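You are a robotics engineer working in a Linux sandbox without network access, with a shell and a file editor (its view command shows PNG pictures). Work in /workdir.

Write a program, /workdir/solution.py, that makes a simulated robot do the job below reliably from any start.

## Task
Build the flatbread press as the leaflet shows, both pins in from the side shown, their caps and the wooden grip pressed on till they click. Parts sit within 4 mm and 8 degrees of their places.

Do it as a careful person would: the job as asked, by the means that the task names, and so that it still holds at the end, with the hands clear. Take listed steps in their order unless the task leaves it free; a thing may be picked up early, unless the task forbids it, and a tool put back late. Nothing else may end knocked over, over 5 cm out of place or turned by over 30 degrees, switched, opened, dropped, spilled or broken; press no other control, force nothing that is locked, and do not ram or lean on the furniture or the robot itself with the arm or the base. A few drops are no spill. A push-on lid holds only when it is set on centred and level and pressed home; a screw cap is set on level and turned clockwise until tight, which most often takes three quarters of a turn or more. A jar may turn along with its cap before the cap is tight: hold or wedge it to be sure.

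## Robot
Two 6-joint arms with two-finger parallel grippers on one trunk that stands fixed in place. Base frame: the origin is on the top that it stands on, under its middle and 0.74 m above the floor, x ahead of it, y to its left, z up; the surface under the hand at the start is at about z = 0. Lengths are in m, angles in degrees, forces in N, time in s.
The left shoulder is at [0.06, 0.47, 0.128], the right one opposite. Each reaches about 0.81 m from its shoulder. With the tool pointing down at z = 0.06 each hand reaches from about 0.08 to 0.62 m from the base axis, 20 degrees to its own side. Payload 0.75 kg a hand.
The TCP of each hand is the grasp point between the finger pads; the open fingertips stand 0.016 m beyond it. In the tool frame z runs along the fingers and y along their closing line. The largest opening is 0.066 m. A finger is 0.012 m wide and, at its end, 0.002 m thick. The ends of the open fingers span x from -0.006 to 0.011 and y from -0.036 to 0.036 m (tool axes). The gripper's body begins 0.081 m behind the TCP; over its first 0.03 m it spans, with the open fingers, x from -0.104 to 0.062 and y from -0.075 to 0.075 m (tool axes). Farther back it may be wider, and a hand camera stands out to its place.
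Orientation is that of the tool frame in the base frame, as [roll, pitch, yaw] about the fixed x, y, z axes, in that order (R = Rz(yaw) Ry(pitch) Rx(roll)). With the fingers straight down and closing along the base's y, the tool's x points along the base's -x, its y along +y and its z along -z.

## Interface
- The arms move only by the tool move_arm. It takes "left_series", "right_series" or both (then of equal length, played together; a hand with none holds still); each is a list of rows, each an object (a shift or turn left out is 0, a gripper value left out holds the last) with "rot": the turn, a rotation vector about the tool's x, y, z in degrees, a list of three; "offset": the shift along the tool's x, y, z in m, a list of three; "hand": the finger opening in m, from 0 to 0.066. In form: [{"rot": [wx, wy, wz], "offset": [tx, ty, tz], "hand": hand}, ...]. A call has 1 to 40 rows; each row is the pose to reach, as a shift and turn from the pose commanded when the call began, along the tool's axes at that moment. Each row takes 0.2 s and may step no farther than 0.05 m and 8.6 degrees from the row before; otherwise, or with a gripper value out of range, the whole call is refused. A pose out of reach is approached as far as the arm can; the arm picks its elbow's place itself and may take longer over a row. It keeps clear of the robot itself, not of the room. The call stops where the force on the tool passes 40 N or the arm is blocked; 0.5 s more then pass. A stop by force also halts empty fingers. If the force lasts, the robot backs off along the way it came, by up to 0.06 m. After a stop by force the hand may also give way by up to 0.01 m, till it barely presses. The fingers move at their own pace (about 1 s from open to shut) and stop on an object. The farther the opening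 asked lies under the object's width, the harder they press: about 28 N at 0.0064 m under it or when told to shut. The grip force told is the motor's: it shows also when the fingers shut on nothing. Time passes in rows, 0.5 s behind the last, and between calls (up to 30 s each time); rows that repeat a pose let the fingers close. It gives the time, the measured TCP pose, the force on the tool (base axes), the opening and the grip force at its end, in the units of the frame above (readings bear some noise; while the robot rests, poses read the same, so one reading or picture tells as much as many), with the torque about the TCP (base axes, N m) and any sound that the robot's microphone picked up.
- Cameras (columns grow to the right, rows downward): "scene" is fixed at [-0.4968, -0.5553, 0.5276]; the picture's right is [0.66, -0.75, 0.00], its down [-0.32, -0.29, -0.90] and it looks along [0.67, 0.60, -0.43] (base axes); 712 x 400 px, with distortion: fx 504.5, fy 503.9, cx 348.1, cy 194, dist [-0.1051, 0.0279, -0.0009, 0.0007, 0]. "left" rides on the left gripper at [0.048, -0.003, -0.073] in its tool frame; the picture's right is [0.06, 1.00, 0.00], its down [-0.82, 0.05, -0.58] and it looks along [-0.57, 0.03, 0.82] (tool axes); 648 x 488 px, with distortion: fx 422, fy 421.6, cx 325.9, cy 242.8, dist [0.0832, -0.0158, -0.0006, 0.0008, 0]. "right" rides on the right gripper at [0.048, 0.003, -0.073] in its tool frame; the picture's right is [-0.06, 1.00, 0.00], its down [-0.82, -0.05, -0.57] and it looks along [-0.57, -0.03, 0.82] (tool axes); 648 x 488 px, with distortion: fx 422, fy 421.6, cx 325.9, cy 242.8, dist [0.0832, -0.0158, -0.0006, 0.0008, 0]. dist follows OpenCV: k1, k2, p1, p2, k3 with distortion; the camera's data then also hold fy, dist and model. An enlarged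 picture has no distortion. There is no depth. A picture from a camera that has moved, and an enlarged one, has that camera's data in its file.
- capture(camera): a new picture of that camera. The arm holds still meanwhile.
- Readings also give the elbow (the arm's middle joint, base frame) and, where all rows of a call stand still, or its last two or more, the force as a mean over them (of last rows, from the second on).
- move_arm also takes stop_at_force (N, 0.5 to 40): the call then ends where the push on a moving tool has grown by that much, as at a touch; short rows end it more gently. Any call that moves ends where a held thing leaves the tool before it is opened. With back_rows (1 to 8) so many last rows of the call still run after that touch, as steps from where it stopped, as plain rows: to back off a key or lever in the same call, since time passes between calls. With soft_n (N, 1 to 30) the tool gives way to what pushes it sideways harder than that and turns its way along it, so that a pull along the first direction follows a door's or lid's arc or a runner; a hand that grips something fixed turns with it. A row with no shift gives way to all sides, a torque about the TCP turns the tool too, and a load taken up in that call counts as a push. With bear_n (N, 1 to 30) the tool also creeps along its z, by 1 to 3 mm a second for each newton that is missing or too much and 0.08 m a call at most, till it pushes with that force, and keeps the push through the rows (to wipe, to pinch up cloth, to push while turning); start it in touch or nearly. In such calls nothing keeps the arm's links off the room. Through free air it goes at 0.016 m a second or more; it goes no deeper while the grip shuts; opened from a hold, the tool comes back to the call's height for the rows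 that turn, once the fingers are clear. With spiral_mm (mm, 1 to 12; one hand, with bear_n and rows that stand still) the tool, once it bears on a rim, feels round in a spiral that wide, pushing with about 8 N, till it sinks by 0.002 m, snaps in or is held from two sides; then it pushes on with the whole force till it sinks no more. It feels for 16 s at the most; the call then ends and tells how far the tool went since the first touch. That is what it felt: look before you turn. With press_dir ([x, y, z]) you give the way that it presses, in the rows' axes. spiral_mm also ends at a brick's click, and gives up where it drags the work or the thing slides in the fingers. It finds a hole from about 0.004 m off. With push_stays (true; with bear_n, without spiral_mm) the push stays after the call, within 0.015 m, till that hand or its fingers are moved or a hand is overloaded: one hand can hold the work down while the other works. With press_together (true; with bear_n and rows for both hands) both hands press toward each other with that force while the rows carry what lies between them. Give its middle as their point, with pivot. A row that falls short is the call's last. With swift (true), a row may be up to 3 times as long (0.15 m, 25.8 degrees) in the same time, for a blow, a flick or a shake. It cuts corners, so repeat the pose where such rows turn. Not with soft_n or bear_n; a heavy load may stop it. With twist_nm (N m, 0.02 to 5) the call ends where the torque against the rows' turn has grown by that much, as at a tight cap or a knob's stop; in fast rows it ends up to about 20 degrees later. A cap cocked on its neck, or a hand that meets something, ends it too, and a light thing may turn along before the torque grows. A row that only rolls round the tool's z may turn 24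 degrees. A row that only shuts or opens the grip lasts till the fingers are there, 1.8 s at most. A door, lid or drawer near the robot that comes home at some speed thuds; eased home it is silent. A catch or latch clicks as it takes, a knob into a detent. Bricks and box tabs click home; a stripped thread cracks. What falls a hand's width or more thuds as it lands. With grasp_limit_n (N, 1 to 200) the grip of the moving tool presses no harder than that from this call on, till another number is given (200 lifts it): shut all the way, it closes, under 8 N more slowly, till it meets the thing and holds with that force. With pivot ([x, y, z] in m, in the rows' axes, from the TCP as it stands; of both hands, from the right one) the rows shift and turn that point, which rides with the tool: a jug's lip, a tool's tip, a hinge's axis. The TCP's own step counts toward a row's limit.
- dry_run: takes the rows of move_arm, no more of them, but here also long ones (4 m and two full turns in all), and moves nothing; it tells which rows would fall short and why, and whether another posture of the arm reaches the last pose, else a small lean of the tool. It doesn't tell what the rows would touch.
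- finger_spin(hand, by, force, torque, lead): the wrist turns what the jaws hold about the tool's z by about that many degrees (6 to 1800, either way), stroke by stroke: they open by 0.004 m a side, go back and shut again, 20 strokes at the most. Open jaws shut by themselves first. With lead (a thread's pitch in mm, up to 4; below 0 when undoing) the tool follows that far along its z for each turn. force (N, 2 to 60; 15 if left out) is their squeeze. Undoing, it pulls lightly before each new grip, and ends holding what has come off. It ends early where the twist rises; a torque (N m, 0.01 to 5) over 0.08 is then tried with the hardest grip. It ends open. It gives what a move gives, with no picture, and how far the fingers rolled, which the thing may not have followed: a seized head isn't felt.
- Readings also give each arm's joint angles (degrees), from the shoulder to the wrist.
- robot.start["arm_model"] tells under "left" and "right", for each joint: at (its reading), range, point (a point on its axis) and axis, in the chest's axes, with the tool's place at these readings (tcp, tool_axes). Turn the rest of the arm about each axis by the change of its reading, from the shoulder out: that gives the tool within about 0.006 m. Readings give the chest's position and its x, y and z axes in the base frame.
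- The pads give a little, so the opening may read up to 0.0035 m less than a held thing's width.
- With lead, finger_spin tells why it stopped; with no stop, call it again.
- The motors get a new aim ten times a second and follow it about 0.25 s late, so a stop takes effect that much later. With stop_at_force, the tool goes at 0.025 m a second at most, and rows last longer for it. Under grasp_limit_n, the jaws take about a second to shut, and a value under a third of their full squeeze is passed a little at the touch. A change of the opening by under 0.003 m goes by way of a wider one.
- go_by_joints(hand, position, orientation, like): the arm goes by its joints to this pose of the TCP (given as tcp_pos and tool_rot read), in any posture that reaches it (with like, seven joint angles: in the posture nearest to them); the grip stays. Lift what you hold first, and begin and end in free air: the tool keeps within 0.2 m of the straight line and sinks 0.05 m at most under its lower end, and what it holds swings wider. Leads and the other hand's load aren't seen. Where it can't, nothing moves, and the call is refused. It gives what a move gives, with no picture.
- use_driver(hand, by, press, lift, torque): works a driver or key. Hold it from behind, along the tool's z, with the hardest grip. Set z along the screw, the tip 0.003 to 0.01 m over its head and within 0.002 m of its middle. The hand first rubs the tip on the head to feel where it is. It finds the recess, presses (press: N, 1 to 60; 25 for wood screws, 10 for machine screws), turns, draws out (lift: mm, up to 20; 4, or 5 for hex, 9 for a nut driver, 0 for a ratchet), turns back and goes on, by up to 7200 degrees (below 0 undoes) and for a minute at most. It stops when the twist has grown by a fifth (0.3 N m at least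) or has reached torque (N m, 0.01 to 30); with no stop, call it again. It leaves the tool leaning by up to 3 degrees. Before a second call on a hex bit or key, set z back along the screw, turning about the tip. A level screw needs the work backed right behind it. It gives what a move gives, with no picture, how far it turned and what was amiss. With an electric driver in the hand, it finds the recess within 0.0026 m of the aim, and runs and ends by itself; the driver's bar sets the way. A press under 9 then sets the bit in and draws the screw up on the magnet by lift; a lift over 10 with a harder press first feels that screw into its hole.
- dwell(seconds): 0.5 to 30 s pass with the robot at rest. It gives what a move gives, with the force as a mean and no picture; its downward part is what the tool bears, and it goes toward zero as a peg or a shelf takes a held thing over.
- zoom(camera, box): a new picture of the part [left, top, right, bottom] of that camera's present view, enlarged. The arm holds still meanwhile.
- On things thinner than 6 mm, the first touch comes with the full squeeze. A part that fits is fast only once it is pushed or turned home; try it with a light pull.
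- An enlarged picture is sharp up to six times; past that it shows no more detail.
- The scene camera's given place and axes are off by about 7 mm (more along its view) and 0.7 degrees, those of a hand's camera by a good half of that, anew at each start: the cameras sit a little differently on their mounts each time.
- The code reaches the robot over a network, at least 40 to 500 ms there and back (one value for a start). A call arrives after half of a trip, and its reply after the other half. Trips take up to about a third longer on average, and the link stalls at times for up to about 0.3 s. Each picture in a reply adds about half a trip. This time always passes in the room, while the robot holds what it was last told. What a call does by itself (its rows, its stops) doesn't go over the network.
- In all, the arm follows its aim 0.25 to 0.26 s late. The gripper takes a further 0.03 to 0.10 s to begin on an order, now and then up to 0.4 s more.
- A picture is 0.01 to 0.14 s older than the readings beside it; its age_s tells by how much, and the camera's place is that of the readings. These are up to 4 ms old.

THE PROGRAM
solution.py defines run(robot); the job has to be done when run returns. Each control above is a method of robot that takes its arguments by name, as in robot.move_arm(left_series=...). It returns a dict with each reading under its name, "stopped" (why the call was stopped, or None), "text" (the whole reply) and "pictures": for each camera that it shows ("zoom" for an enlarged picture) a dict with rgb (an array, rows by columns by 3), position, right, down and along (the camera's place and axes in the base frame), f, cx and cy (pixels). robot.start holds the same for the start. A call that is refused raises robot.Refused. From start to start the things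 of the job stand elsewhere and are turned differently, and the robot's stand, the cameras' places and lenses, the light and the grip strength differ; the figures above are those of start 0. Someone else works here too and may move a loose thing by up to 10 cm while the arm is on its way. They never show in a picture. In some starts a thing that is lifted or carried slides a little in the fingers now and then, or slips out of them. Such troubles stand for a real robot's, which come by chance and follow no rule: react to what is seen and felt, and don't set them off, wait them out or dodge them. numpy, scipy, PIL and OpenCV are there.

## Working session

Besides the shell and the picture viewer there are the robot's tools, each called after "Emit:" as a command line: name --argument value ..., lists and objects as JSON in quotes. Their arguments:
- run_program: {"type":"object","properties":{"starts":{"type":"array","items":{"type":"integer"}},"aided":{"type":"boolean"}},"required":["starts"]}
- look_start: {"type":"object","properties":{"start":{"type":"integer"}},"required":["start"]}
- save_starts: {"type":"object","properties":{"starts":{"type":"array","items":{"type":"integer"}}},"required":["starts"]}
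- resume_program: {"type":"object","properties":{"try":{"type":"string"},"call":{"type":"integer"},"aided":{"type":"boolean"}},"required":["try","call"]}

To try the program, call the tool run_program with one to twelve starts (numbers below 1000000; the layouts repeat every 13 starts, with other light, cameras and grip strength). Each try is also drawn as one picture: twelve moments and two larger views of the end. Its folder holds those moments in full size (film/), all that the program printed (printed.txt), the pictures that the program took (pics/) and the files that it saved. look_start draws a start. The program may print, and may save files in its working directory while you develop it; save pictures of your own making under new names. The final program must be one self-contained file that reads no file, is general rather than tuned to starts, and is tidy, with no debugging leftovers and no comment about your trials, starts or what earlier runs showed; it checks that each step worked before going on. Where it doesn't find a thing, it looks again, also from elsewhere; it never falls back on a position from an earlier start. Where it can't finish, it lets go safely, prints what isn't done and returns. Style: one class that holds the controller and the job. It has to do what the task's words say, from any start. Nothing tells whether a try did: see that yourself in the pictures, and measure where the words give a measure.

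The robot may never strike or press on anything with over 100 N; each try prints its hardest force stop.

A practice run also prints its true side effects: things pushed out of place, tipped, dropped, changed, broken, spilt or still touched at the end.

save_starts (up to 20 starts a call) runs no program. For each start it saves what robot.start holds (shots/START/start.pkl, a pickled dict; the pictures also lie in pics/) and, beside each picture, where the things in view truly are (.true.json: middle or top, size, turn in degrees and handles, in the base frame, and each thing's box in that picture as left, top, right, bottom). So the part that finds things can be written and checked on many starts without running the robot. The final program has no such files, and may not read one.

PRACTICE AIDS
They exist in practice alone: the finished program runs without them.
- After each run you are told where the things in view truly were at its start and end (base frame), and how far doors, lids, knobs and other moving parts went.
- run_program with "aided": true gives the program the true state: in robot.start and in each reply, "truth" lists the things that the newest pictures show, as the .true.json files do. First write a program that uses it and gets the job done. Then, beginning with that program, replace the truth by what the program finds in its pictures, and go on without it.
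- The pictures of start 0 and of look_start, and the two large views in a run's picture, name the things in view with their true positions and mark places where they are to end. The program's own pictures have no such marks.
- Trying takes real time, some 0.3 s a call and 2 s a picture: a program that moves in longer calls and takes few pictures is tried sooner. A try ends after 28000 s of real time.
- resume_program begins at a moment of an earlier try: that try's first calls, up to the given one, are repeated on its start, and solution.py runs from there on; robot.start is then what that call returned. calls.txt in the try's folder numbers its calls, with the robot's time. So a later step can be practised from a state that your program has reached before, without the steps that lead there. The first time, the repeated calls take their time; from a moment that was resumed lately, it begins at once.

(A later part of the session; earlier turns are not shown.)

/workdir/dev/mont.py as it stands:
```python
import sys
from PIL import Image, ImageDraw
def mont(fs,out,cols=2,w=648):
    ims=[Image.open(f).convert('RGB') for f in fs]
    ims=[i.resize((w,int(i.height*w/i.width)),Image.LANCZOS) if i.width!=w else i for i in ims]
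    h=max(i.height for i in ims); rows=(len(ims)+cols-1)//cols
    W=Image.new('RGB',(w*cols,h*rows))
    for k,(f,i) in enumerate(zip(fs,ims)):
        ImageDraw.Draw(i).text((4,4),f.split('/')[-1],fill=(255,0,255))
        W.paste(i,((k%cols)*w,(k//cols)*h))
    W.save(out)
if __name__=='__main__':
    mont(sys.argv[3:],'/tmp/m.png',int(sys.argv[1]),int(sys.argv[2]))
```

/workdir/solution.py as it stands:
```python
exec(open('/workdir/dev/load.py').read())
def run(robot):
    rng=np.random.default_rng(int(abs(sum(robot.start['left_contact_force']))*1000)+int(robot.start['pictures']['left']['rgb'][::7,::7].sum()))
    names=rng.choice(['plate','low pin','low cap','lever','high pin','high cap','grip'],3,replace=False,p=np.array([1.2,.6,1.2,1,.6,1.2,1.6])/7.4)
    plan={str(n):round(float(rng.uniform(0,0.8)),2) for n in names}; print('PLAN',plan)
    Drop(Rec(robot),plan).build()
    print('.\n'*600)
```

```bash
cd /workdir; cp old/solution_044.py solution.py; for s in 64 65 66 67 68 69 70 71; do echo "=== $s"; grep -E "PLAN|DROP|Trouble|TRUTH|stopped|BACK OUT|PUT DOWN|end t=|found|  at |thud|GIVE" runs/045_start$s/printed.txt | cut -c1-150 | sed 's/the commanded pose.*//; s/.size.: [^]]*], //' | head -34; done
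```

```text
=== 64
PLAN {'high pin': 0.41, 'grip': 0.39, 'plate': 0.53}
   #70 stopped: stopped in row 16 (left hand): the held thing left the tool; 
#76 TRUTH base off 56 {'centre': [0.162, 0.019, 0.033], 'yaw': -14.0, 'tilt': 0, 'foot_top_z': [0.0, 0.066]}
#78  found base [157.6 20.5 -0.2 | -0.1 -0.1 76.5]
#120 TRUTH base off 56 {'centre': [0.153, 0.059, 0.033], 'yaw': 12.0, 'tilt': 0, 'foot_top_z': [0.0, 0.066]}
#120 Trouble: the base isn't seen where it should be
#121 PUT DOWN plate
#132  at [50.8 -261.7 1.0 | -0.8 -0.6 10.6]
#202 DROP plate [107.3 -78.3 120.2 | -0.1 1.3 63.7]
   #203 move_arm heard: thud
#204 Trouble: the plate slipped out of the fingers
#209 TRUTH plate off 1000 {'centre': [0.12, -0.065, 0.024], 'yaw': -27.0, 'tilt': 7, 'foot_top_z': [-0.001, 0.048]}
#209  found plate [110.2 -75.1 8.4 | -0.3 -1.8 63.8]
#230 TRUTH base off 23 {'centre': [0.212, 0.092, 0.033], 'yaw': 4.0, 'tilt': 0, 'foot_top_z': [0.0, 0.066]}
   #458 stopped: stopped in row 7 (right hand): the arm was blocked; 
#460 Trouble: the low cap doesn't snap on
#462 BACK OUT low cap
#463 PUT DOWN low cap
#474  at [249.7 -184.5 11.8 | 0.5 0.9 61.6]
#653 DROP high pin [201.6 203.1 104.2 | -1.1 -3.3 -122.2]
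#655 Trouble: the high pin slipped out of the fingers
#660 TRUTH pin off 61 {'centre': [0.146, 0.16, 0.018], 'yaw': 59.0, 'tilt': 117, 'foot_top_z': [-0.01, 0.046]}
#662  found high pin [164.7 162.7 29.5 | 0.6 24.1 -178.6]
#686 PUT DOWN high pin
#698  at [89.7 120.7 10.9 | 0.0 6.7 179.9]
#742 BACK OUT high pin
#788 BACK OUT high pin
#921 DROP grip [59.1 177.5 99.9 | -0.2 -0.3 -14.3]
#923 Trouble: the grip slipped out of the fingers
#930 TRUTH grip off 1000 {'centre': [0.083, 0.303, 0.012], 'yaw': 35.0, 'tilt': 90, 'foot_top_z': [-0.005, 0.029]}
#942  found grip [76.4 304.2 10.7 | -0.1 0.0 -54.4]
#1024 end t=1553 cpu=260 rss=198
=== 65
PLAN {'high pin': 0.56, 'low cap': 0.51, 'lever': 0.27}
#189 BACK OUT low pin
#264 DROP low cap [50.0 201.0 120.0 | 0.7 7.7 -67.5]
   #265 move_arm heard: thud
#266 Trouble: the low cap slipped out of the fingers
#271 TRUTH cap off 277 {'centre': [0.049, 0.365, 0.009], 'yaw': 65.0, 'tilt': 180, 'foot_top_z': [0.0, 0.018]}
#312 Trouble: the low cap is not found
#357 Trouble: the low cap is not found
#357 GIVE UP
#357 end t=547 cpu=122 rss=195
=== 66
PLAN {'low pin': 0.6, 'high pin': 0.39, 'low cap': 0.03}
#149 DROP low pin [379.8 196.2 96.7 | 0.0 2.3 -160.0]
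#151 Trouble: the low pin slipped out of the fingers
#156 TRUTH pin off 204 {'centre': [0.362, 0.183, 0.008], 'yaw': 126.0, 'tilt': 96, 'foot_top_z': [-0.009, 0.024]}
#156  found low pin [383.0 198.0 6.9 | -0.2 11.5 -161.0]
#244 DROP low cap [315.0 -185.0 63.9 | -0.2 0.3 92.7]
#246 Trouble: the low cap slipped out of the fingers
#251 TRUTH cap off 51 {'centre': [0.31, -0.205, 0.01], 'yaw': -177.0, 'tilt': 90, 'foot_top_z': [-0.004, 0.023]}
#251  found low cap [315.9 -198.7 9.0 | -0.1 -0.1 94.0]
#418 DROP high pin [309.9 190.6 103.0 | 5.9 -7.7 -130.2]
   #419 move_arm heard: thud
#420 Trouble: the high pin slipped out of the fingers
#425 TRUTH pin off 51 {'centre': [0.276, 0.166, 0.008], 'yaw': 168.0, 'tilt': 96, 'foot_top_z': [-0.01, 0.025]}
#425  found high pin [281.7 195.3 7.6 | -0.3 7.1 -112.3]
#663 end t=973 cpu=173 rss=203
=== 67
PLAN {'grip': 0.36, 'high cap': 0.25, 'high pin': 0.3}
   #120 stopped: stopped in row 8 (right hand): the held thing left the tool; 
#120 Trouble: the plate slipped out of the fingers
#125 TRUTH plate off 1000 {'centre': [0.128, -0.278, 0.013], 'yaw': -98.0, 'tilt': 0, 'foot_top_z': [0.0, 0.026]}
#125  found plate [117.0 -280.5 -2.5 | 0.2 0.1 -8.4]
   #364 stopped: stopped in row 1 (left hand): the held thing left the tool; 
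#368 TRUTH lever off 46 {'centre': [0.125, 0.158, 0.008], 'yaw': 44.0, 'tilt': 90, 'foot_top_z': [0.0, 0.016]}
#372 Trouble: the lever slipped out of the fingers
#387  found lever [250.6 181.6 53.9 | 0.1 0.1 -173.3]
#478 DROP high pin [263.0 223.0 75.2 | 6.8 -6.8 -111.8]
#480 Trouble: the high pin slipped out of the fingers
#485 TRUTH pin off 110 {'centre': [0.243, 0.184, 0.008], 'yaw': -163.0, 'tilt': 96, 'foot_top_z': [-0.007, 0.023]}
#485  found high pin [261.1 205.5 10.3 | -0.4 7.3 -115.1]
#538 BACK OUT high pin
#583 BACK OUT high pin
#588 Trouble: the high pin doesn't go in
#589 PUT DOWN high pin
#601  at [181.0 348.8 40.6 | 0.5 -0.6 -91.6]
#606 TRUTH pin off 21 {'centre': [0.178, 0.329, 0.021], 'yaw': 27.0, 'tilt': 70, 'foot_top_z': [-0.004, 0.046]}
#616 TRUTH lever off 1000 {'centre': [0.244, 0.007, 0.054], 'yaw': 26.0, 'tilt': 90, 'foot_top_z': [0.046, 0.062]}
#620  found lever [379.0 -299.5 7.5 | -0.1 0.2 110.1]
#667 Trouble: the lever is not found
#711 Trouble: the lever is not found
#711 GIVE UP
#711 end t=1343 cpu=250 rss=197
=== 68
PLAN {'low cap': 0.37, 'grip': 0.17, 'high cap': 0.64}
#222 DROP low cap [37.1 152.5 104.3 | 0.9 6.3 -143.6]
   #223 move_arm heard: thud
#224 Trouble: the low cap slipped out of the fingers
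#229 TRUTH cap off 89 {'centre': [0.121, 0.269, 0.01], 'yaw': 96.0, 'tilt': 90, 'foot_top_z': [-0.004, 0.023]}
#229  found low cap [123.3 269.3 8.3 | 0.1 -0.1 -172.2]
#460 DROP high cap [129.0 106.8 50.8 | -0.4 2.4 -101.3]
#462 Trouble: the high cap slipped out of the fingers
#467 TRUTH cap off 194 {'centre': [0.13, 0.107, 0.01], 'yaw': -10.0, 'tilt': 90, 'foot_top_z': [-0.004, 0.023]}
#467  found high cap [129.4 105.6 8.6 | -0.0 -0.2 -101.5]
#570 DROP grip [351.2 -180.8 60.7 | 0.4 -0.1 172.9]
#572 Trouble: the grip slipped out of the fingers
#577 TRUTH grip off 1000 {'centre': [0.353, -0.178, 0.012], 'yaw': -97.0, 'tilt': 90, 'foot_top_z': [-0.005, 0.029]}
#577  found grip [349.1 -180.1 11.2 | -0.0 0.0 172.8]
#651 end t=970 cpu=174 rss=199
=== 69
PLAN {'lever': 0.38, 'high cap': 0.04, 'plate': 0.71}
#104 TRUTH base off 14 {'centre': [0.221, 0.085, 0.033], 'yaw': -162.0, 'tilt': 0, 'foot_top_z': [0.0, 0.066]}
   #124 stopped: stopped in row 6 (left hand): the held thing left the tool; 
#124 Trouble: the plate slipped out of the fingers
#131 TRUTH plate off 1000 {'centre': [0.243, 0.348, 0.013], 'yaw': -8.0, 'tilt': 0, 'foot_top_z': [0.0, 0.026]}
#131  found plate [246.7 335.0 -2.8 | -0.1 0.1 81.9]
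#158 DROP plate [273.7 323.7 133.9 | -2.4 -0.7 82.0]
   #159 move_arm heard: thud
#160 Trouble: the plate slipped out of the fingers
#160 GIVE UP
#160 end t=292 cpu=87 rss=195
=== 70
PLAN {'lever': 0.55, 'low pin': 0.18, 'grip': 0.08}
   #82 stopped: stopped in row 17 (right hand): the held thing left the tool; 
#90 TRUTH base off 47 {'centre': [0.19, 0.059, 0.033], 'yaw': 151.0, 'tilt': 0, 'foot_top_z': [0.0, 0.066]}
#107 TRUTH base off 22 {'centre': [0.189, 0.0, 0.033], 'yaw': 169.0, 'tilt': 0, 'foot_top_z': [0.0, 0.066]}
#186 Trouble: the plate's hole isn't in line with the fork's
   #266 stopped: stopped in row 6 (right hand): the held thing left the tool; 
#266 Trouble: the low pin slipped out of the fingers
   #267 stopped: stopped in row 1 (right hand): the held thing left the tool; 
#275 TRUTH pin off 63 {'centre': [0.122, -0.281, 0.02], 'yaw': -22.0, 'tilt': 72, 'foot_top_z': [-0.004, 0.043]}
#275  found low pin [122.9 -307.7 16.3 | -0.0 -6.0 90.5]
#308 DROP low pin [119.3 -265.3 72.1 | 4.2 -20.5 73.6]
#310 Trouble: the low pin slipped out of the fingers
#310 GIVE UP
#310 end t=480 cpu=107 rss=195
=== 71
PLAN {'low cap': 0.04, 'high cap': 0.7, 'lever': 0.68}
#245 DROP low cap [267.8 -215.7 55.9 | -0.2 0.0 84.8]
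#247 Trouble: the low cap slipped out of the fingers
#254 TRUTH cap off 77 {'centre': [0.268, -0.218, 0.01], 'yaw': 175.0, 'tilt': 90, 'foot_top_z': [-0.004, 0.023]}
#254  found low cap [268.4 -217.4 8.9 | -0.0 0.0 85.0]
   #348 move_arm heard: thud
   #349 stopped: stopped in row 1 (left hand): the held thing left the tool; 
#349 DROP lever [268.3 255.5 105.4 | 1.2 0.9 -177.7]
#351 Trouble: the lever slipped out of the fingers
#357 TRUTH lever off 1000 {'centre': [0.157, 0.254, 0.008], 'yaw': 91.0, 'tilt': 90, 'foot_top_z': [0.0, 0.016]}
#357  found lever [266.9 256.7 7.5 | 0.0 0.0 -178.6]
#457 PUT DOWN high pin
#466  at [119.7 330.3 10.8 | -0.4 7.0 -89.9]
#554 DROP high cap [336.2 14.2 55.7 | -19.6 -2.8 118.5]
   #556 move_arm heard: thud, thud
#556 Trouble: the high cap slipped out of the fingers
#560 TRUTH cap off 1000 {'centre': [0.148, -0.717, -0.731], 'yaw': -125.0, 'tilt': 180, 'foot_top_z': [-0.74, -0.722]}
#603 Trouble: the high cap is not found
#650 Trouble: the high cap is not found
#650 GIVE UP
#650 end t=983 cpu=190 rss=200
```

```bash
cd /workdir; awk '/#3[4-9][0-9]|#4[0-6][0-9]/' runs/045_start67/printed.txt | cut -c1-170 | sed 's/the commanded pose.*//; s/.size.: [^]]*], //' | head -48; awk '/#5[0-9][0-9]/' runs/045_start67/printed.txt | cut -c1-130 | head -34; ls runs/045_start67/ov | awk -F_ '$1>350 && $1<392 || $1>606 && $1<623' | tr '\n' ' '
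```

```text
   #340 move_arm heard: snap
#346 judge low pin 0.94(60) [-0.9  0.3 -0.8] low cap 0.97(179) [ 1.3 -0.1 -0.3] 
#348 state base [256.1 -13.6 -1.2 | 0.4 0.1 110.6] low pin [-0.9 0.3 -0.8 | -0.0 0.1 -0.1] low cap [2.2 -0.4 -1.0 | 0.4 -0.1 -0.1]
#348 == mount lever t=649 cpu=141
#352 grasp lever [244.7 154.8 7.4 | -0.0 0.1 -173.2] [100.5 0.0 13.5 | 180.0 0.0 -0.0] margin 22
#362 take left lever True 15.6 m=1.00 [-100.0 0.2 12.6 | -179.2 -0.1 -0.1]
   #364 stopped: stopped in row 1 (left hand): the held thing left the tool; 
#368 TRUTH lever off 46 {'centre': [0.125, 0.158, 0.008], 'yaw': 44.0, 'tilt': 90, 'foot_top_z': [0.0, 0.016]}
#372 Trouble: the lever slipped out of the fingers
#372 LET GO [None, None]
#374 SEARCH lever [0.252 0.    0.   ]
#387  found lever [250.6 181.6 53.9 | 0.1 0.1 -173.3]
#387 review
#391 judge low pin 0.78(106) [-0.3  0.4 -0.5] low cap 0.91(169) [ 1.1 -0.3 -0.1] 
#392 == mount lever t=752 cpu=153
#394 inspect lever moved 48 mm 0 deg
#395 grasp lever [244.1 165.5 9.3 | 0.0 0.1 -173.2] [100.5 0.0 13.5 | 180.0 0.0 -0.0] margin 22
#405 take left lever True 15.4 m=0.92 [-100.4 -0.3 13.2 | -179.1 -0.2 0.1]
#415    look [ 0.1 -0.5 36.4] [ 0.1 -0.7 -0.4] 0.98(75) 1.00(57) | 0.84(230) 0.81(114)
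#421    look [ 0.3 -0.5 24. ] [-1.9  0.  -0.3] 0.98(79) 1.00(58) | 0.94(202) 0.87(134)
#424    look [ 0.1 -0.7 19.2] [-2.6  0.5 -0.2] 0.97(79) 1.00(58) | 0.95(206) 0.88(129)
#428    look [ 0.2  0.1 12. ] [-2.2  0.9  0.2] 0.99(93) 1.00(58) | 0.96(210) 0.95(98)
#432    look [ 0.2 -0.1  1.7] [-1.7  0.2  0.4] 0.99(85) 1.00(65) | 0.93(194) 0.97(79)
#434    look [ 0.3 -0.2  1.2] [-1.5 -0.   0.5] 0.96(88) 1.00(65) | 0.92(194) 0.97(78)
#437    look [ 0.5 -0.4  0.3] [-1.5 -0.   0.4] 0.98(87) 1.00(68) | 0.96(195) 0.95(78)
#441 judge low cap 0.00(0) [-0.  0. -0.] lever 0.87(163) [ 0.5  0.3 -0.2] swing -0.6
#443 state base [255.3 -12.0 -1.1 | -0.4 0.2 111.0] low cap [-0.0 0.0 0.0 | 0.0 0.0 -0.0] lever [0.5 0.3 -0.2 | -0.1 0.0 -0.2]
#443 == mount high pin t=828 cpu=161
 lw -2 lw -2 lw 4 lw 4 lw 10 lw 10 lw 14 lw 14 lw -2 lw 18#459 grasp high pin [185.3 349.9 16.2 | -0.0 0.5 -91.5] [0.5 0.0 8.8 | 180.0 -15.0 180.0] margin 22
#503 take left high pin True 18.5 m=0.96 [0.2 -0.0 9.3 | -179.0 -9.5 180.0]
#512    look [-69.9   1.    2.3] [30.6 -0.5  0.1] 0.96(107) 0.95(177) | 0.91(285) 0.86(242)
#518    look [-57.6   0.5  -0.5] [30.4 -0.2  0.3] 0.97(107) 0.98(139) | 0.91(253) 0.95(186)
#521    look [-51.2  -0.5  -0.4] [30.6 -0.5 -0.1] 0.98(103) 0.98(120) | 0.91(254) 0.95(183)
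#525    look [-44.3   0.2   0.3] [30.6 -0.5  0. ] 0.97(96) 1.00(106) | 0.91(260) 0.93(168)
#529    look [-40.8  -0.4   0.9] [30.5 -0.6 -0.1] 0.98(96) 1.00(98) | 0.93(257) 0.94(162)
#532    look [-40.7  -0.3   0.8] [30.6 -0.1  0.1] 1.00(96) 1.00(98) | 0.93(259) 0.93(161)
#535    look [-40.7  -0.1   0.8] [30.8  0.2  0.1] 0.99(96) 1.00(98) | 0.94(257) 0.93(162)
#538    look [-40.7   0.6  -0. ] [31.4  0.4  0.5] 0.99(96) 1.00(98) | 0.95(258) 0.95(166)
#538 BACK OUT high pin
#547    look [-69.1   2.1  -1.9] [30.   1.7  2. ] 0.97(108) 0.97(178) | 0.92(282) 0.82(244)
#550    look [-68.3   0.6   0.5] [30.  -0.5  0.1] 0.97(106) 0.97(168) | 0.92(283) 0.87(243)
#556    look [-56.5   1.    1.5] [28.9 -0.5  0.2] 0.98(105) 0.99(131) | 0.93(257) 0.95(189)
#560    look [-57.4  -0.5  -0.1] [28.8 -0.5 -0.1] 0.97(108) 0.97(133) | 0.92(261) 0.96(193)
#563    look [-51.5   0.5   0.7] [28.4 -0.8 -0.1] 0.99(99) 1.00(118) | 0.92(261) 0.93(188)
#566    look [-49.9   0.7  -0.2] [28.5 -1.1  0.3] 0.98(102) 1.00(117) | 0.92(260) 0.96(191)
#570    look [-43.7  -0.2   0.8] [28.1 -0.7 -0. ] 0.99(102) 1.00(102) | 0.93(261) 0.94(169)
#574    look [-40.7   0.4   0.6] [28.4 -0.4  0.4] 0.99(99) 1.00(96) | 0.93(261) 0.95(165)
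#577    look [-40.7   0.3   0.9] [28.4 -0.3  0.4] 0.98(97) 0.99(96) | 0.93(261) 0.96(165)
#580    look [-40.7   0.1   0.8] [28.4 -0.2  0.4] 1.00(99) 0.99(96) | 0.94(261) 0.97(165)
#583    look [-40.7   0.2   0.8] [28.5 -0.   0.5] 1.00(98) 1.00(96) | 0.94(259) 0.95(165)
#583 BACK OUT high pin
#588 Trouble: the high pin doesn't go in
#588 LET GO ['high pin', None]
#589 PUT DOWN high pin
   #594 move_arm left hand out of reach, approached as far as the arm can: row 2 (row 2: the arm would meet the robot's body; shor
   #596 move_arm left hand out of reach, approached as far as the arm can: row 1 (row 1: the arm would meet the robot's body; shor
   #598 move_arm left hand out of reach, approached as far as the arm can: row 1 (row 1: the arm would meet the robot's body; shor
0351_lever.jpg 0355_lever.jpg 0368_watch.jpg 0383_lever.jpg 0385_lever.jpg 0387_lever.jpg 0389_base.jpg 0391_watch.jpg 0608_watch.jpg 0610_watch.jpg 0614_lever.jpg 0616_lever.jpg 0618_lever.jpg 0620_lever.jpg 0622_lever.jpg 
```

```bash
cd /workdir; d=runs/045_start67/ov; ls $d | awk -F_ '$1>391 && $1<406' | tr '\n' ' '; python3 dev/mont.py 3 460 $d/0351_lever.jpg $d/0394_lever.jpg $d/0441_watch.jpg $d/0614_lever.jpg $d/0616_lever.jpg $d/0620_lever.jpg
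```

```text
0394_lever.jpg 0398_lever.jpg 
```

View /tmp/m.png

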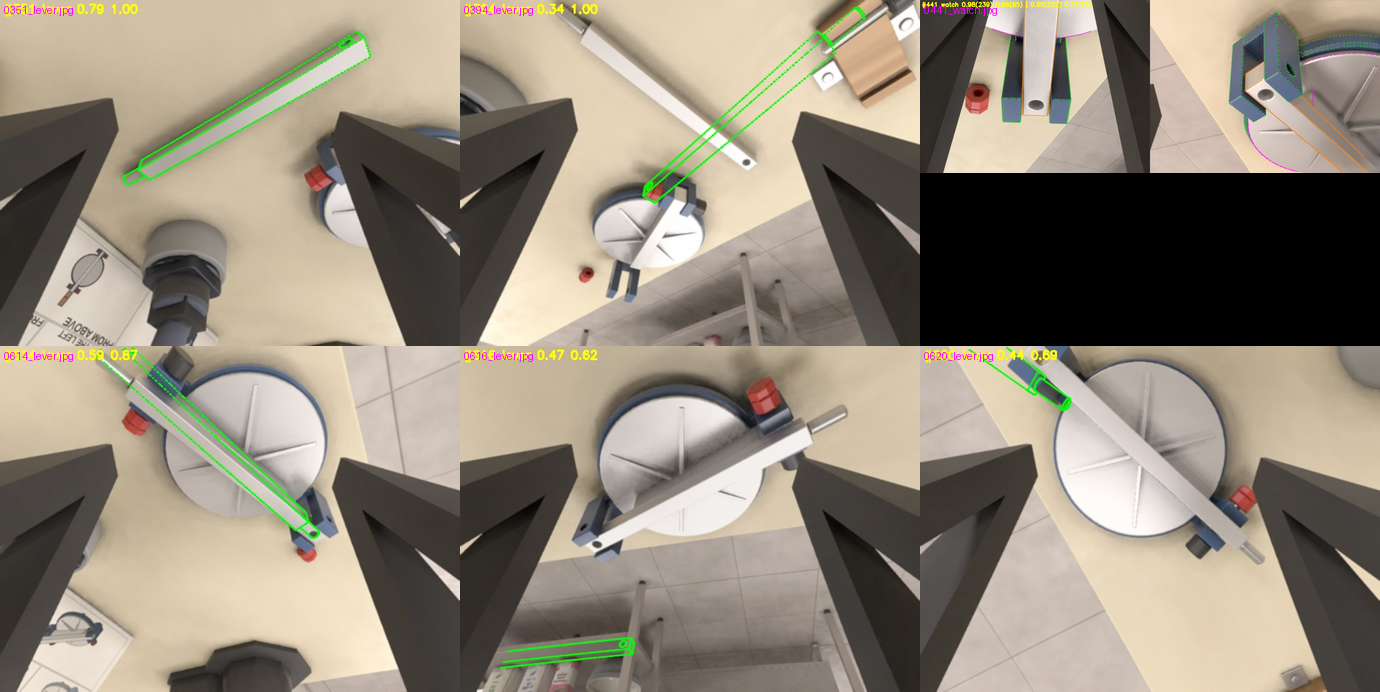

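```bash
cd /workdir; awk '/#(10[5-9]|11[0-9]|12[01]|4[1-5][0-9]|460|7[2-8][0-9]) /' runs/045_start64/printed.txt | cut -c1-135 | sed 's/the commanded pose.*//; s/.size.: [^]]*], //' | head -56; ls runs/045_start67/*.pkl | xargs -n1 basename | tr '\n' ' '
```

```text
 lw 24#106 grasp plate [48.5 -260.5 -0.3 | 0.3 0.1 10.3] [8.9 0.0 29.6 | 180.0 20.0 180.0] margin 22
#117 take right plate True 15.4 m=0.97 [18.3 0.2 24.7 | -179.2 -20.3 179.6]
#120 TRUTH base off 56 {'centre': [0.153, 0.059, 0.033], 'yaw': 12.0, 'tilt': 0, 'foot_top_z': [0.0, 0.06
#120 Trouble: the base isn't seen where it should be
#120 LET GO [None, 'plate']
#121 PUT DOWN plate
#420    look [-24.8   1.    2.8] [28.8 -2.  -0.9] 0.96(152) 0.94(43) 0.98(119) | 0.90(405) 0.90(156) 0.80(109)
#423    look [-21.4  -0.9   0.6] [30.6  1.1  0.7] 0.95(151) 0.91(39) 0.99(120) | 0.90(398) 0.91(156) 0.82(93)
#429    look [-12.3  -1.   -0.2] [32.   0.3  2. ] 0.99(133) 1.00(22) 1.00(119) | 0.93(363) 0.88(98) 0.94(77)
#434    look [-13.    0.4   0.4] [31.5  0.5  1.6] 1.00(134) 1.00(22) 0.99(119) | 0.90(361) 0.88(95) 0.92(80)
#437    look [-7.3 -0.1 -1.5] [31.6  0.6  1.4] 0.98(131) 1.00(23) 0.99(119) | 0.89(330) 0.88(95) 0.93(53)
#440    look [-7.9  1.8  1. ] [31.6  0.2  2.1] 0.99(150) 1.00(31) 0.99(119) | 0.89(352) 0.87(93) 0.95(68)
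#447    look [-8.   4.2  0.7] [32.3  0.1  2.1] 0.99(147) 1.00(35) 0.99(119) | 0.96(69) 0.95(29) 0.82(44)
#453 press [-11.5   4.4   0.3]
   #458 stopped: stopped in row 7 (right hand): the arm was blocked; 
#460 Trouble: the low cap doesn't snap on
#460 LET GO [None, 'low cap']
#724    look [-71.   -0.7  -1.8] [-0.3 -0.3 -0.9] 0.93(161) 0.89(167) | 0.91(253) 0.85(214)
#730    look [-57.3   0.5   0.2] [-0.1 -0.4 -0.7] 0.98(176) 0.97(94) | 0.83(297) 0.89(180)
#733    look [-49.6   0.3   0.2] [ 0.   0.1 -1.4] 0.95(169) 0.90(97) | 0.84(303) 0.92(178)
#736    look [-49.4  -0.4  -0. ] [ 0.5  0.2 -0.7] 0.98(178) 0.90(97) | 0.84(300) 0.90(174)
#739    look [-49.   -0.4   0.2] [ 0.7  0.5 -0.4] 0.97(174) 0.86(101) | 0.83(301) 0.90(181)
#742    look [-49.3  -0.4   0.2] [ 0.9  0.5 -0.2] 0.96(175) 0.90(97) | 0.84(301) 0.89(174)
#742 BACK OUT high pin
#748    look [-69.5  -0.8   1.1] [ 0.9 -0.2  0.5] 0.94(158) 0.90(169) | 0.93(255) 0.84(210)
#754    look [-58.7   0.2   2.2] [-0.5 -0.8  1.2] 0.98(180) 1.00(94) | 0.87(298) 0.89(182)
#757    look [-57.7  -0.7  -0.1] [-0.5 -0.8  1.3] 0.96(181) 0.96(95) | 0.88(299) 0.89(173)
#760    look [-49.    0.4   0.1] [-0.8 -0.2  0.6] 0.94(171) 0.90(97) | 0.85(297) 0.90(176)
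#764    look [-43.5   0.5   0.3] [-0.8 -0.8  1.2] 0.99(161) 1.00(104) | 0.86(297) 0.87(154)
#768    look [-36.9   0.9   0.4] [-0.7 -0.6  1.3] 0.99(133) 0.99(98) | 0.89(294) 0.92(149)
#772    look [-28.5   0.7   0.6] [-0.6 -0.3  1.1] 0.99(125) 1.00(80) | 0.89(282) 0.88(135)
#775    look [-26.2   1.   -0.1] [-0.6 -0.4  1.2] 0.96(122) 0.94(81) | 0.86(297) 0.83(124)
#779    look [-21.    0.7   1.1] [-1.2 -0.2  1.3] 0.98(111) 0.87(85) | 0.90(282) 0.88(112)
#782    look [-20.1   0.8   0.1] [-0.9  0.1  1.3] 0.99(115) 0.84(86) | 0.89(285) 0.95(103)
#785    look [-19.1   0.6   0.1] [-0.7  0.1  1.1] 0.99(114) 0.86(83) | 0.88(284) 0.87(101)
#788    look [-17.9   0.5   0. ] [-0.6  0.2  0.8] 0.99(111) 0.83(82) | 0.88(284) 0.90(93)
#788 BACK OUT high pin
ck_high_pin_443.pkl ck_high_pin_492.pkl ck_letgo_120.pkl ck_letgo_372.pkl ck_letgo_480.pkl ck_letgo_588.pkl ck_letgo_667.pkl ck_lever_348.pkl ck_lever_392.pkl ck_lever_611.pkl ck_low_cap_284.pkl ck_low_pin_209.pkl ck_plate_146.pkl ck_plate_93.pkl ck_site.pkl ck_site_146.pkl ck_site_392.pkl ck_site_492.pkl ck_site_611.pkl ck_survey.pkl 
```

```bash
cd /workdir && ls && cmp solution.py old/solution_044.py && echo same && wc -l src/* solution.py && ls runs | tail -20
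```

```text
dev
old
pics
runs
shots
solution.py
src
start0
same
   178 src/a_geom.py
   213 src/b_parts.py
   100 src/c_arm.py
   268 src/d_vision.py
   284 src/e_move.py
   236 src/f_look.py
   171 src/g_hold.py
   141 src/h_site.py
   324 src/i_steps.py
  1919 solution.py
  3834 total
044_start53
044_start54
044_start55
044_start56
044_start57
044_start58
044_start59
044_start60
044_start61
044_start62
044_start63
044_truth.txt
045_start64
045_start65
045_start66
045_start67
045_start68
045_start69
045_start70
045_start71
```

```bash
cd /workdir && cat src/a_geom* src/b_parts*
```

```text
"""Builds the flatbread press with two arms, guided by shapes fitted to the camera pictures."""
import re
from functools import lru_cache
from heapq import heappop, heappush
from itertools import accumulate, groupby, product, takewhile
from types import SimpleNamespace as Bag

import cv2
import numpy as np
from scipy.optimize import least_squares
from scipy.spatial import ConvexHull
from scipy.spatial.transform import Rotation

MM = 0.001
DEG = np.pi / 180
EYE = np.eye(4)
inv = np.linalg.inv
norm = np.linalg.norm


# ---------------------------------------------------------------- poses

def pose(position=(0, 0, 0), rotation=np.eye(3)):
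    T = np.eye(4)
    T[:3, :3], T[:3, 3] = rotation, position
    return T


def shift(x=0.0, y=0.0, z=0.0):
    """A shift given in millimetres."""
    return pose((x * MM, y * MM, z * MM))


def turn(axis, degrees):
    return from_twist(np.eye(6)[3 + "xyz".index(axis)] * degrees * DEG)


def on_table(x, y, yaw, z=0.0):
    return pose((x, y, z)) @ turn("z", yaw)


def level(T):
    """The pose on the table that lies under a pose."""
    return on_table(*T[:2, 3], yaw_of(T))


def pointing(heading, tilt=0):
    """The tool with its camera facing the heading and its fingers down, leaning ahead by the tilt."""
    return turn("z", heading) @ turn("y", 180 - tilt)


def apply(T, points):
    return np.asarray(points, float) @ T[..., :3, :3].swapaxes(-1, -2) + (T[:3, 3] if T.ndim == 2 else T[:, None, :3, 3])


def from_twist(v):
    return pose(v[:3], cv2.Rodrigues(np.array(v[3:], float))[0])


def to_twist(T):
    return np.concatenate([T[..., :3, 3], Rotation.from_matrix(T[..., :3, :3]).as_rotvec()], -1)


def apart(A, B):
    """Distance in millimetres and angle in degrees between two poses."""
    twist = to_twist(inv(A) @ B)
    return norm(twist[..., :3], axis=-1) / MM, norm(twist[..., 3:], axis=-1) / DEG


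def adjoint(T):
    R = T[:3, :3]
    return np.block([[R, np.cross(T[:3, 3], R.T).T], [np.zeros((3, 3)), R]])


def yaw_of(T):
    return np.arctan2(T[1, 0], T[0, 0]) / DEG


def wrap(degrees):
    return (degrees + 180) % 360 - 180


def unit(v):
    return v / (norm(v, axis=-1, keepdims=True) + 1e-12)


def spread(mm, degrees):
    """Six standard deviations of a pose, from millimetres and degrees."""
    return np.r_[np.ones(3) * mm * MM, np.ones(3) * degrees * DEG]


# ---------------------------------------------------------------- shapes (given in mm)

def solid(points, rounding=0.0, trust=1.0):
    """A convex body: its planes, and its edges with the normals of the faces beside them."""
    points = np.asarray(points, float) * MM
    hull = ConvexHull(points)
    normals, edges = hull.equations[:, :3], {}
    for i, (corners, neighbours) in enumerate(zip(hull.simplices, hull.neighbors)):
        for k, j in enumerate(neighbours):
            if i < j and normals[i] @ normals[j] < 0.99999:
                a, b = sorted(np.delete(corners, k))
                edges[a, b] = np.r_[points[a], points[b], normals[i], normals[j]]
    first = np.unique(hull.equations.round(5) + 0.0, axis=0, return_index=True)[1]
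    return Bag(points=points, planes=hull.equations[first], rounding=rounding * MM, trust=trust,
               edges=np.array([edges[k] for k in sorted(edges)]))


def block(xs, ys, zs, rounding=0.5, trust=1.0):
    return solid(list(product(xs, ys, zs)), rounding, trust)


def lathe(profile, sides, axis="x", trust=1.0):
    """A round or polygonal body from (place along the axis, radius) pairs."""
    angles = (np.arange(sides) + 0.5) * 2 * np.pi / sides
    points = np.array([(h, r * np.cos(a), r * np.sin(a)) for h, r in profile for a in angles])
    return solid(points if axis == "x" else points[:, [1, 2, 0]], trust=trust)


def rod(a, b, radius):
    u, v = np.linalg.svd([np.subtract(b, a)])[2][1:]
    return solid([end + radius * (u * np.cos(t) + v * np.sin(t)) for end in (a, b) for t in np.arange(10) * np.pi / 5])


def line(points, normal, trust):
    """Edges that lie in a flat face."""
    points = np.asarray(points, float) * MM
    return Bag(edges=np.c_[points[:-1], points[1:], np.tile(normal, (len(points) - 1, 2))], rounding=0.0, trust=trust, planes=None)


def rim(centre, normal, radius, sides=24):
    """The mouth of a level hole."""
    angles = (np.arange(sides + 1) + 0.5)[:, None] * 2 * np.pi / sides
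    return line(centre + radius * (np.cos(angles) * np.cross(normal, (0, 0, 1)) + np.sin(angles) * (0, 0, 1)), normal, 0.6)


def shape(*pieces, spacing=0.97):
    """Joins solids and lines into one shape with points strewn along all its edges."""
    rows = []
    for k, piece in enumerate(pieces):
        for a, b, n1, n2 in piece.edges.reshape(-1, 4, 3):
            count = int(norm(b - a) / (spacing * MM)) + 1
            along = (np.arange(count)[:, None] + 0.5) / count
            rest = np.r_[unit(b - a), n1, n2, piece.rounding, piece.trust, k, piece.planes is None]
            rows.append(np.c_[a + along * (b - a), np.tile(rest, (count, 1))])
    rows = np.vstack(rows)
    n1, n2 = rows[:, 6:9], rows[:, 9:12]
    bend = (n1 * n2).sum(1)
    solids = [(k, piece) for k, piece in enumerate(pieces) if piece.planes is not None]
    skin = np.vstack([piece.points for _, piece in solids] + [rows[:, :3]])
    return Bag(core=rows[:, :3] - rows[:, 12:13] * (n1 + n2) / (1 + bend[:, None]), tangent=rows[:, 3:6], n1=n1, n2=n2,
               rounding=rows[:, 12], trust=rows[:, 13], owner=rows[:, 14], sharp=(bend < 0.8) | (rows[:, 15] > 0),
               solids=solids, skin=skin[np.unique(np.floor(skin / (9 * MM)), axis=0, return_index=True)[1]])


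def gap(form, placed, points, far=0.04):
    """How far each point lies outside the placed shape, up to a distance that counts as far."""
    local, result = apply(inv(placed), points), np.full(len(points), far)
    close = np.flatnonzero(((local > form.skin.min(0) - far) & (local < form.skin.max(0) + far)).all(1))
    for _, piece in form.solids:
        box = np.maximum(piece.points.min(0) - local[close], local[close] - piece.points.max(0)).max(1)
        near = close[box < far]
        result[near] = np.minimum(result[near], np.maximum(
            box[box < far], (local[near] @ piece.planes[:, :3].T + piece.planes[:, 3]).max(1)))
    return result


def hidden(form, eye, points, margin=0.0, owner=None):
    """Which of the points (in the shape's frame) lie behind one of its solids."""
    result = np.zeros(len(points), bool)
    for k, piece in form.solids:
        start = piece.planes[:, :3] @ eye + piece.planes[:, 3] - margin
        slope = (points - eye) @ piece.planes[:, :3].T
        crossing = -start / np.where(np.abs(slope) < 1e-12, 1e-12, slope)
        enter = np.where(slope < 0, crossing, 0).max(1)
        leave = np.where(slope < 0, 1, crossing).min(1)
        result |= (enter < np.minimum(leave, 1)) & (True if owner is None else owner != k)
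    return result


# ---------------------------------------------------------------- the parts and the robot (mm)
# Each part's x is its working direction: to the low fork, the lug, the peg, the tip or the bore's mouth.

OPEN, SPARE = 66, 13    # the fingers' widest opening, and how much wider than a part they come down on it
FORK, CHEEK = 96.8, 19.9
LOW_HOLE, HIGH_HOLE, LUG_HOLE = 34.7, 54.1, 14.7
PEG_ROOT, PEG_END, PIN_TIP = 209.4, 235.4, 62.0


def base_shape():
    pieces = [lathe([(8, 78), (10, 80), (18, 80), (20, 78)], 72, "z", trust=0.6)]
    for end, height in ((1, LOW_HOLE), (-1, HIGH_HOLE)):
        pieces.append(block((end * 70, end * 108), (-15.7, 15.7), (8.5, 18), trust=0.3))
        for side in (1, -1):
            pieces.append(block((end * 85, end * 108.6), (side * 9, side * CHEEK), (8, height + 11.8)))
            pieces.append(rim((end * FORK, side * CHEEK, height), (0, side, 0), 4.5))
    return shape(*pieces)


def plate_shape():
    return shape(lathe([(0, 76), (4.9, 76)], 72, "z"), block((-50.3, 106.8), (-8, 8), (3, 26)),
                 *[rim((FORK, 8 * side, LUG_HOLE), (0, side, 0), 4.5) for side in (1, -1)])


def lever_shape():
    form = shape(block((-10.6, PEG_ROOT), (-8, 8), (-8, 8)),
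                 lathe([(PEG_ROOT, 3.7), (PEG_ROOT + 1.4, 5.1), (PEG_END - 1.4, 5.1), (PEG_END, 3.7)], 32),
                 *[rim((0, 8 * side, 0), (0, side, 0), 4.6) for side in (1, -1)])
    form.trust *= np.where((np.abs(form.core[:, 0] - 100 * MM) < 90 * MM), 0.2, 1)    # only its ends tell where it lies lengthwise
    return form


def pin_shape():
    return shape(lathe([(-8, 8.6), (-6.6, 10), (6.6, 10), (8, 8.6)], 32),
                 lathe([(8, 2.8), (9, 3.8), (PIN_TIP - 1, 3.8), (PIN_TIP, 2.8)], 32))


def rest_shape():
    """The wooden block that holds the pins, and the strap that it is screwed down by; its origin lies between their heads."""
    return shape(block((11.2, 56), (-48.4, 48.4), (-16, 1.8)), block((-10.5, 77), (-11.5, 11.5), (-16, -13), trust=0.5))


def joined(*members):
    """One shape made of several, each given with its pose and with how much its edges count."""
    return shape(*[solid(apply(T, piece.points) / MM, piece.rounding / MM, piece.trust * trust)
                   for form, T, trust in members for _, piece in form.solids], spacing=2)


def socket_shape(half, groove, radius, bore, chamfer):
    """An eight-sided cap or grip: a solid piece and a bored piece with a groove between them."""
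    pieces = [lathe([(a, radius - c), (a + c, radius), (b - c, radius), (b, radius - c)], 8)
              for a, b, c in ((-half, groove, chamfer), (groove, half, 0.7))]
    return shape(*pieces, rim((half, 0, 0), (1, 0, 0), bore, 8))


def on_leaflet(across, up):
    """A point of the printed face, from its lower edge's middle; the leaflet's x points to its back."""
    return up * np.cos(60 * DEG), across, 3 + up * np.sin(60 * DEG)


def leaflet_shape():
    rules = [((-200, up), (200, up)) for up in (94, 181, 268)] + [((0, 8), (0, 94))]
    rules += [((across, 94), (across, 268)) for across in (-100, 0, 100)]
    rules += [((-210, 0), (210, 0), (210, 300), (-210, 300), (-210, 0))]
    stand = [(x, y, z) for y in (-210, 210) for x, z in ((2, 0), (152, 262), (193, 0))]
    normal = (-np.sin(60 * DEG), 0, np.cos(60 * DEG))
    return shape(solid(stand, trust=0.0), *[line([on_leaflet(*p) for p in rule], normal, 1.0) for rule in rules], spacing=9)


def finger_pieces(side, opening):
    """One finger and its knuckle at an opening in millimetres, in the tool's frame."""
    tip = [(x, side * (opening / 2 + y), 16) for x in (-0.9, 9) for y in (-0.1, 1.8)]
    root = [(x, side * (opening / 2 + y), -45) for x in (-23.6, 21) for y in (6.3, 29)]
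    knuckle = [(x, side * (opening / 2 + y), z) for y in (9, 45) for x, z in ((19, -33), (28, -45), (28, -70), (3, -70))]
    return solid(tip + root), solid(knuckle, trust=0.0)


@lru_cache(maxsize=None)
def finger_shape(opening):
    return shape(*finger_pieces(1, opening), *finger_pieces(-1, opening), spacing=8)


def fingertip_shape(opening):
    """The fingers with only the outline of their ends to be looked for in pictures."""
    form = shape(*finger_pieces(1, opening), *finger_pieces(-1, opening))
    form.trust, form.sharp = form.trust * (form.core[:, 2] > -30 * MM), np.zeros_like(form.sharp)
    return form


def stand_shape(chains):
    """The trunk with its mast, and the feet of the arms."""
    feet = [rod((x, y, 0), (x, y, top), radius) for x, y in (chain.points[0, :2] / MM for chain in chains)
            for top, radius in ((15, 114), (80, 74), (150, 56))]
    return shape(rod((0, 0, 0), (0, 0, 42), 52), rod((0, 0, 0), (0, 0, 110), 37), rod((0, 0, 100), (-135, 0, 600), 22),
                 *feet, spacing=50)


GRIPPER = shape(block((-26, 26), (-75, 75), (-100, -70)), block((-104, -48), (-24, 24), (-140, -100)),
                block((38, 62), (-11, 11), (-92, -66)), block((-40, 22), (-24, 24), (-150, -100)),
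                block((-22, 22), (-36, 36), (-225, -150)), spacing=14)

# rests: the ways in which the thing can come to lie, on the bare table first; middle: of its bulk; width: between the fingers;
# match: the least share of its outline to be seen; colour: bounds of its tones against the table's; area: of its patch, in mm².
GREY, WOOD = ((-42, -18, 8), (60, 6, 33)), ((-80, 13, -70), (20, 48, -10))
KINDS = {
    "base": Bag(form=base_shape(), rests=[EYE], middle=(0, 0, 20), size=220, match=0.6, width=39.8,
                colour=((-150, -150, 34), (20, -8, 300)), area=(7000, 45000)),
    "plate": Bag(form=plate_shape(), rests=[EYE, shift(z=20)], middle=(3, 0, 8), size=180, match=0.66, width=16,
                 colour=GREY, area=(8000, 28000)),
    "lever": Bag(form=lever_shape(), rests=[shift(z=8), shift(z=HIGH_HOLE)], middle=(110, 0, 0), size=246, match=0.6, width=16,
                 colour=GREY, area=(1500, 8000)),
    "pin": Bag(form=pin_shape(), middle=(0, 0, 0), size=70, match=0.62, width=20,
               rests=[shift(z=z) @ turn("y", pitch) for z, pitch in ((10.7, 6.5), (16, 0), (11.5, -14), (23, 0), (29, 24))],
               colour=((-300, -18, 6), (-35, 10, 33)), area=(120, 900)),
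    "cap": Bag(form=socket_shape(9, -2.2, 10.55, 4.45, 0.6), rests=[shift(z=9.75), shift(z=9) @ turn("y", -90)], middle=(0, 0, 0),
               size=25, match=0.7, width=19.5, colour=((-150, 52, -40), (20, 300, 40)), area=(150, 1400)),
    "grip": Bag(form=socket_shape(34, 6.6, 13, 5.75, 1.4), rests=[shift(z=12)], middle=(0, 0, 0), size=68, match=0.7, width=24,
                colour=WOOD, area=(900, 3600)),
    "rest": Bag(form=rest_shape(), rests=[shift(z=16)], middle=(31, 0, 3), size=92, match=0.6, colour=WOOD, area=(1000, 7000)),
    "leaflet": Bag(form=leaflet_shape()),
}
GROOVES = shift(y=32), shift(y=-32)
FULL_REST = joined((KINDS["rest"].form, EYE, 1), *[(KINDS["pin"].form, groove, 1) for groove in GROOVES])
PARTS = "base", "plate", "low pin", "low cap", "lever", "high pin", "high cap", "grip"


def kind(name):
    return KINDS[name.split()[-1]]


def lying(place):
    """How freely a part that rests like this may lie elsewhere on its support."""
    upright = np.arange(3) == np.abs(place[2, :3]).argmax()
    return spread(np.where(upright, 0.3, 30), np.where(upright, 20, 0.3))


PAD = shift(3.5, 0, 10)    # the middle of the finger pads' ends
BACK = shift(z=-40)        # from a grasp to where the hand waits before it


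def fan(point, headings, tilts):
    """Poses of the tool in a part's frame, with the pads round a point of it (mm)."""
    return [shift(*point) @ pointing(heading, tilt) @ inv(PAD) for tilt in tilts for heading in headings]


# Where each part belongs on its mate, and so in the base's frame.
MATES = {"plate": ("base", shift(z=20)), "lever": ("base", shift(-FORK, 0, HIGH_HOLE)),
         "grip": ("lever", shift(PEG_ROOT + 34) @ turn("z", 180))}
for hinge, hole in (("low", (FORK, 0, LOW_HOLE)), ("high", (-FORK, 0, HIGH_HOLE))):
    MATES[hinge + " pin"] = "base", shift(*hole) @ shift(y=-CHEEK - 8) @ turn("z", 90)
    MATES[hinge + " cap"] = hinge + " pin", shift(PIN_TIP - 0.5) @ turn("z", 180)
SEATS = {"base": EYE}
for part_name in PARTS[1:]:
    SEATS[part_name] = SEATS[MATES[part_name][0]] @ MATES[part_name][1]

# grasps: those with which the part can be mounted, the plainest first; others: those that only serve to move it;
# spins, rolls: how the hand may be turned about the part's axis to take it, and to mount it;
# nose: the point that meets its mate first; tail: the point steered after that; axis: the way it goes in;
# mouth, stop, enough: how far from its seat the two meet, the guiding ends, and it may stick;
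# sight: how well it must be lined up; play: how it may lie once it is mounted.
ROLLS, LEANS, SLANTS = (0, 15, -15, 30, -30), (0, -10, 10, 20, -20), (0, 20, -20, 45, -45)
HANDLING = {
    "plate": Bag(grasps=fan((9, 0, 19), [0], LEANS), others=fan((9, 0, 19), [0, 180], SLANTS), spins=(0,), rolls=(0,),
                 nose=(FORK, 0, LUG_HOLE), tail=(FORK, 0, LUG_HOLE), axis=(0, 0, -1), mouth=23.5, stop=2.5, enough=3.5,
                 sight=(1.5, 0.5, 9), play=spread((2, 2, 0.2), (0.2, 0.2, 2))),
    "lever": Bag(grasps=fan((104, 0, 3.5), [180], LEANS), others=fan((104, 0, 3.5), [0, 180], SLANTS), spins=(0,), rolls=(0,),
                 nose=(0, 0, 0), tail=(0, 0, 0), axis=(0, 0, -1), mouth=20, stop=2.5, enough=3.5,
                 sight=(1.5, 0.5, 9), play=spread((2, 1, 0.3), (0.3, 0.2, 3))),
    "pin": Bag(grasps=fan((-3, 0, -0.7), [0], (10, 5, 0)) + fan((-5.5, 0, 0), [0], (-8, -15)),
               others=fan((-7, 0, 0), [0], [-25]) + fan((0, 0, 10.4), [90, -90], [0]) + fan((-4, 0, 0), [0, 180], SLANTS),
               spins=(0, 14, -14, 24, -24), rolls=ROLLS,
               nose=(PIN_TIP, 0, 0), tail=(0, 0, 0), axis=(1, 0, 0), mouth=54, stop=2.5, enough=7,
               sight=(9, 0.7, 0.7), play=spread((5, 0.4, 0.5), (0.1, 0.5, 0.5))),
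    "cap": Bag(grasps=fan((-1, 0, 1), [0], (25, 20, 30, 35, 15, 40, 10)), others=fan((0, 0, 1), [0, 180], SLANTS),
               spins=(0, 45, -45, 90, -90, 135, -135, 180), rolls=ROLLS,
               nose=(9, 0, 0), tail=(5, 0, 0), axis=(1, 0, 0), mouth=9.5, stop=6, enough=8.1,
               sight=(9, 0.6, 0.6), play=spread((3, 0.5, 0.5), (30, 1, 1))),
    "grip": Bag(grasps=fan((-8, 0, 0), [0], (15, 0, -15, 30, -30)), others=fan((0, 0, 0), [0, 180], SLANTS), spins=(0,), rolls=(0,),
                nose=(34, 0, 0), tail=(0, 0, 0), axis=(1, 0, 0), mouth=26, stop=3.5, enough=7,
                sight=(9, 0.6, 0.6), play=spread((5, 0.5, 0.5), (20, 0.5, 0.5))),
}

# Poses of the nearly shut hand whose fingertips back a pin's head, in the pin's frame.
NARROW = 7
BRACES = [(tip, shift(-8) @ turn("x", roll) @ pointing(heading, tilt) @ pose(-tip))
          for tip, heading, tilts in ((np.array((-0.9, 0, 16)) * MM, 0, (40, 50)), (np.array((9, 0, 16)) * MM, 180, (-25, -35)))
          for roll in ROLLS + (45, -45) for tilt in tilts]


@lru_cache(maxsize=None)
def press_shape(mounted):
    """The base with the mounted parts in their seats."""
    return joined((kind("base").form, EYE, 1), *[(kind(name).form, SEATS[name], 0.2) for name in mounted])


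def handling(name):
    return HANDLING[name.split()[-1]]


def grasps_of(name):
    return np.array(handling(name).grasps)


def short_of(name, distance):
    """The shift that leaves a part so many mm short of its seat."""
    return shift(*np.multiply(handling(name).axis, -distance))


def stroke(end, turned, driven):
    """How the base moves when it is dragged by one fork (end 1: the low one): like a cart with its axle beyond the middle."""
    return shift(-end * 55) @ turn("z", turned) @ shift(end * 55 + driven)
```

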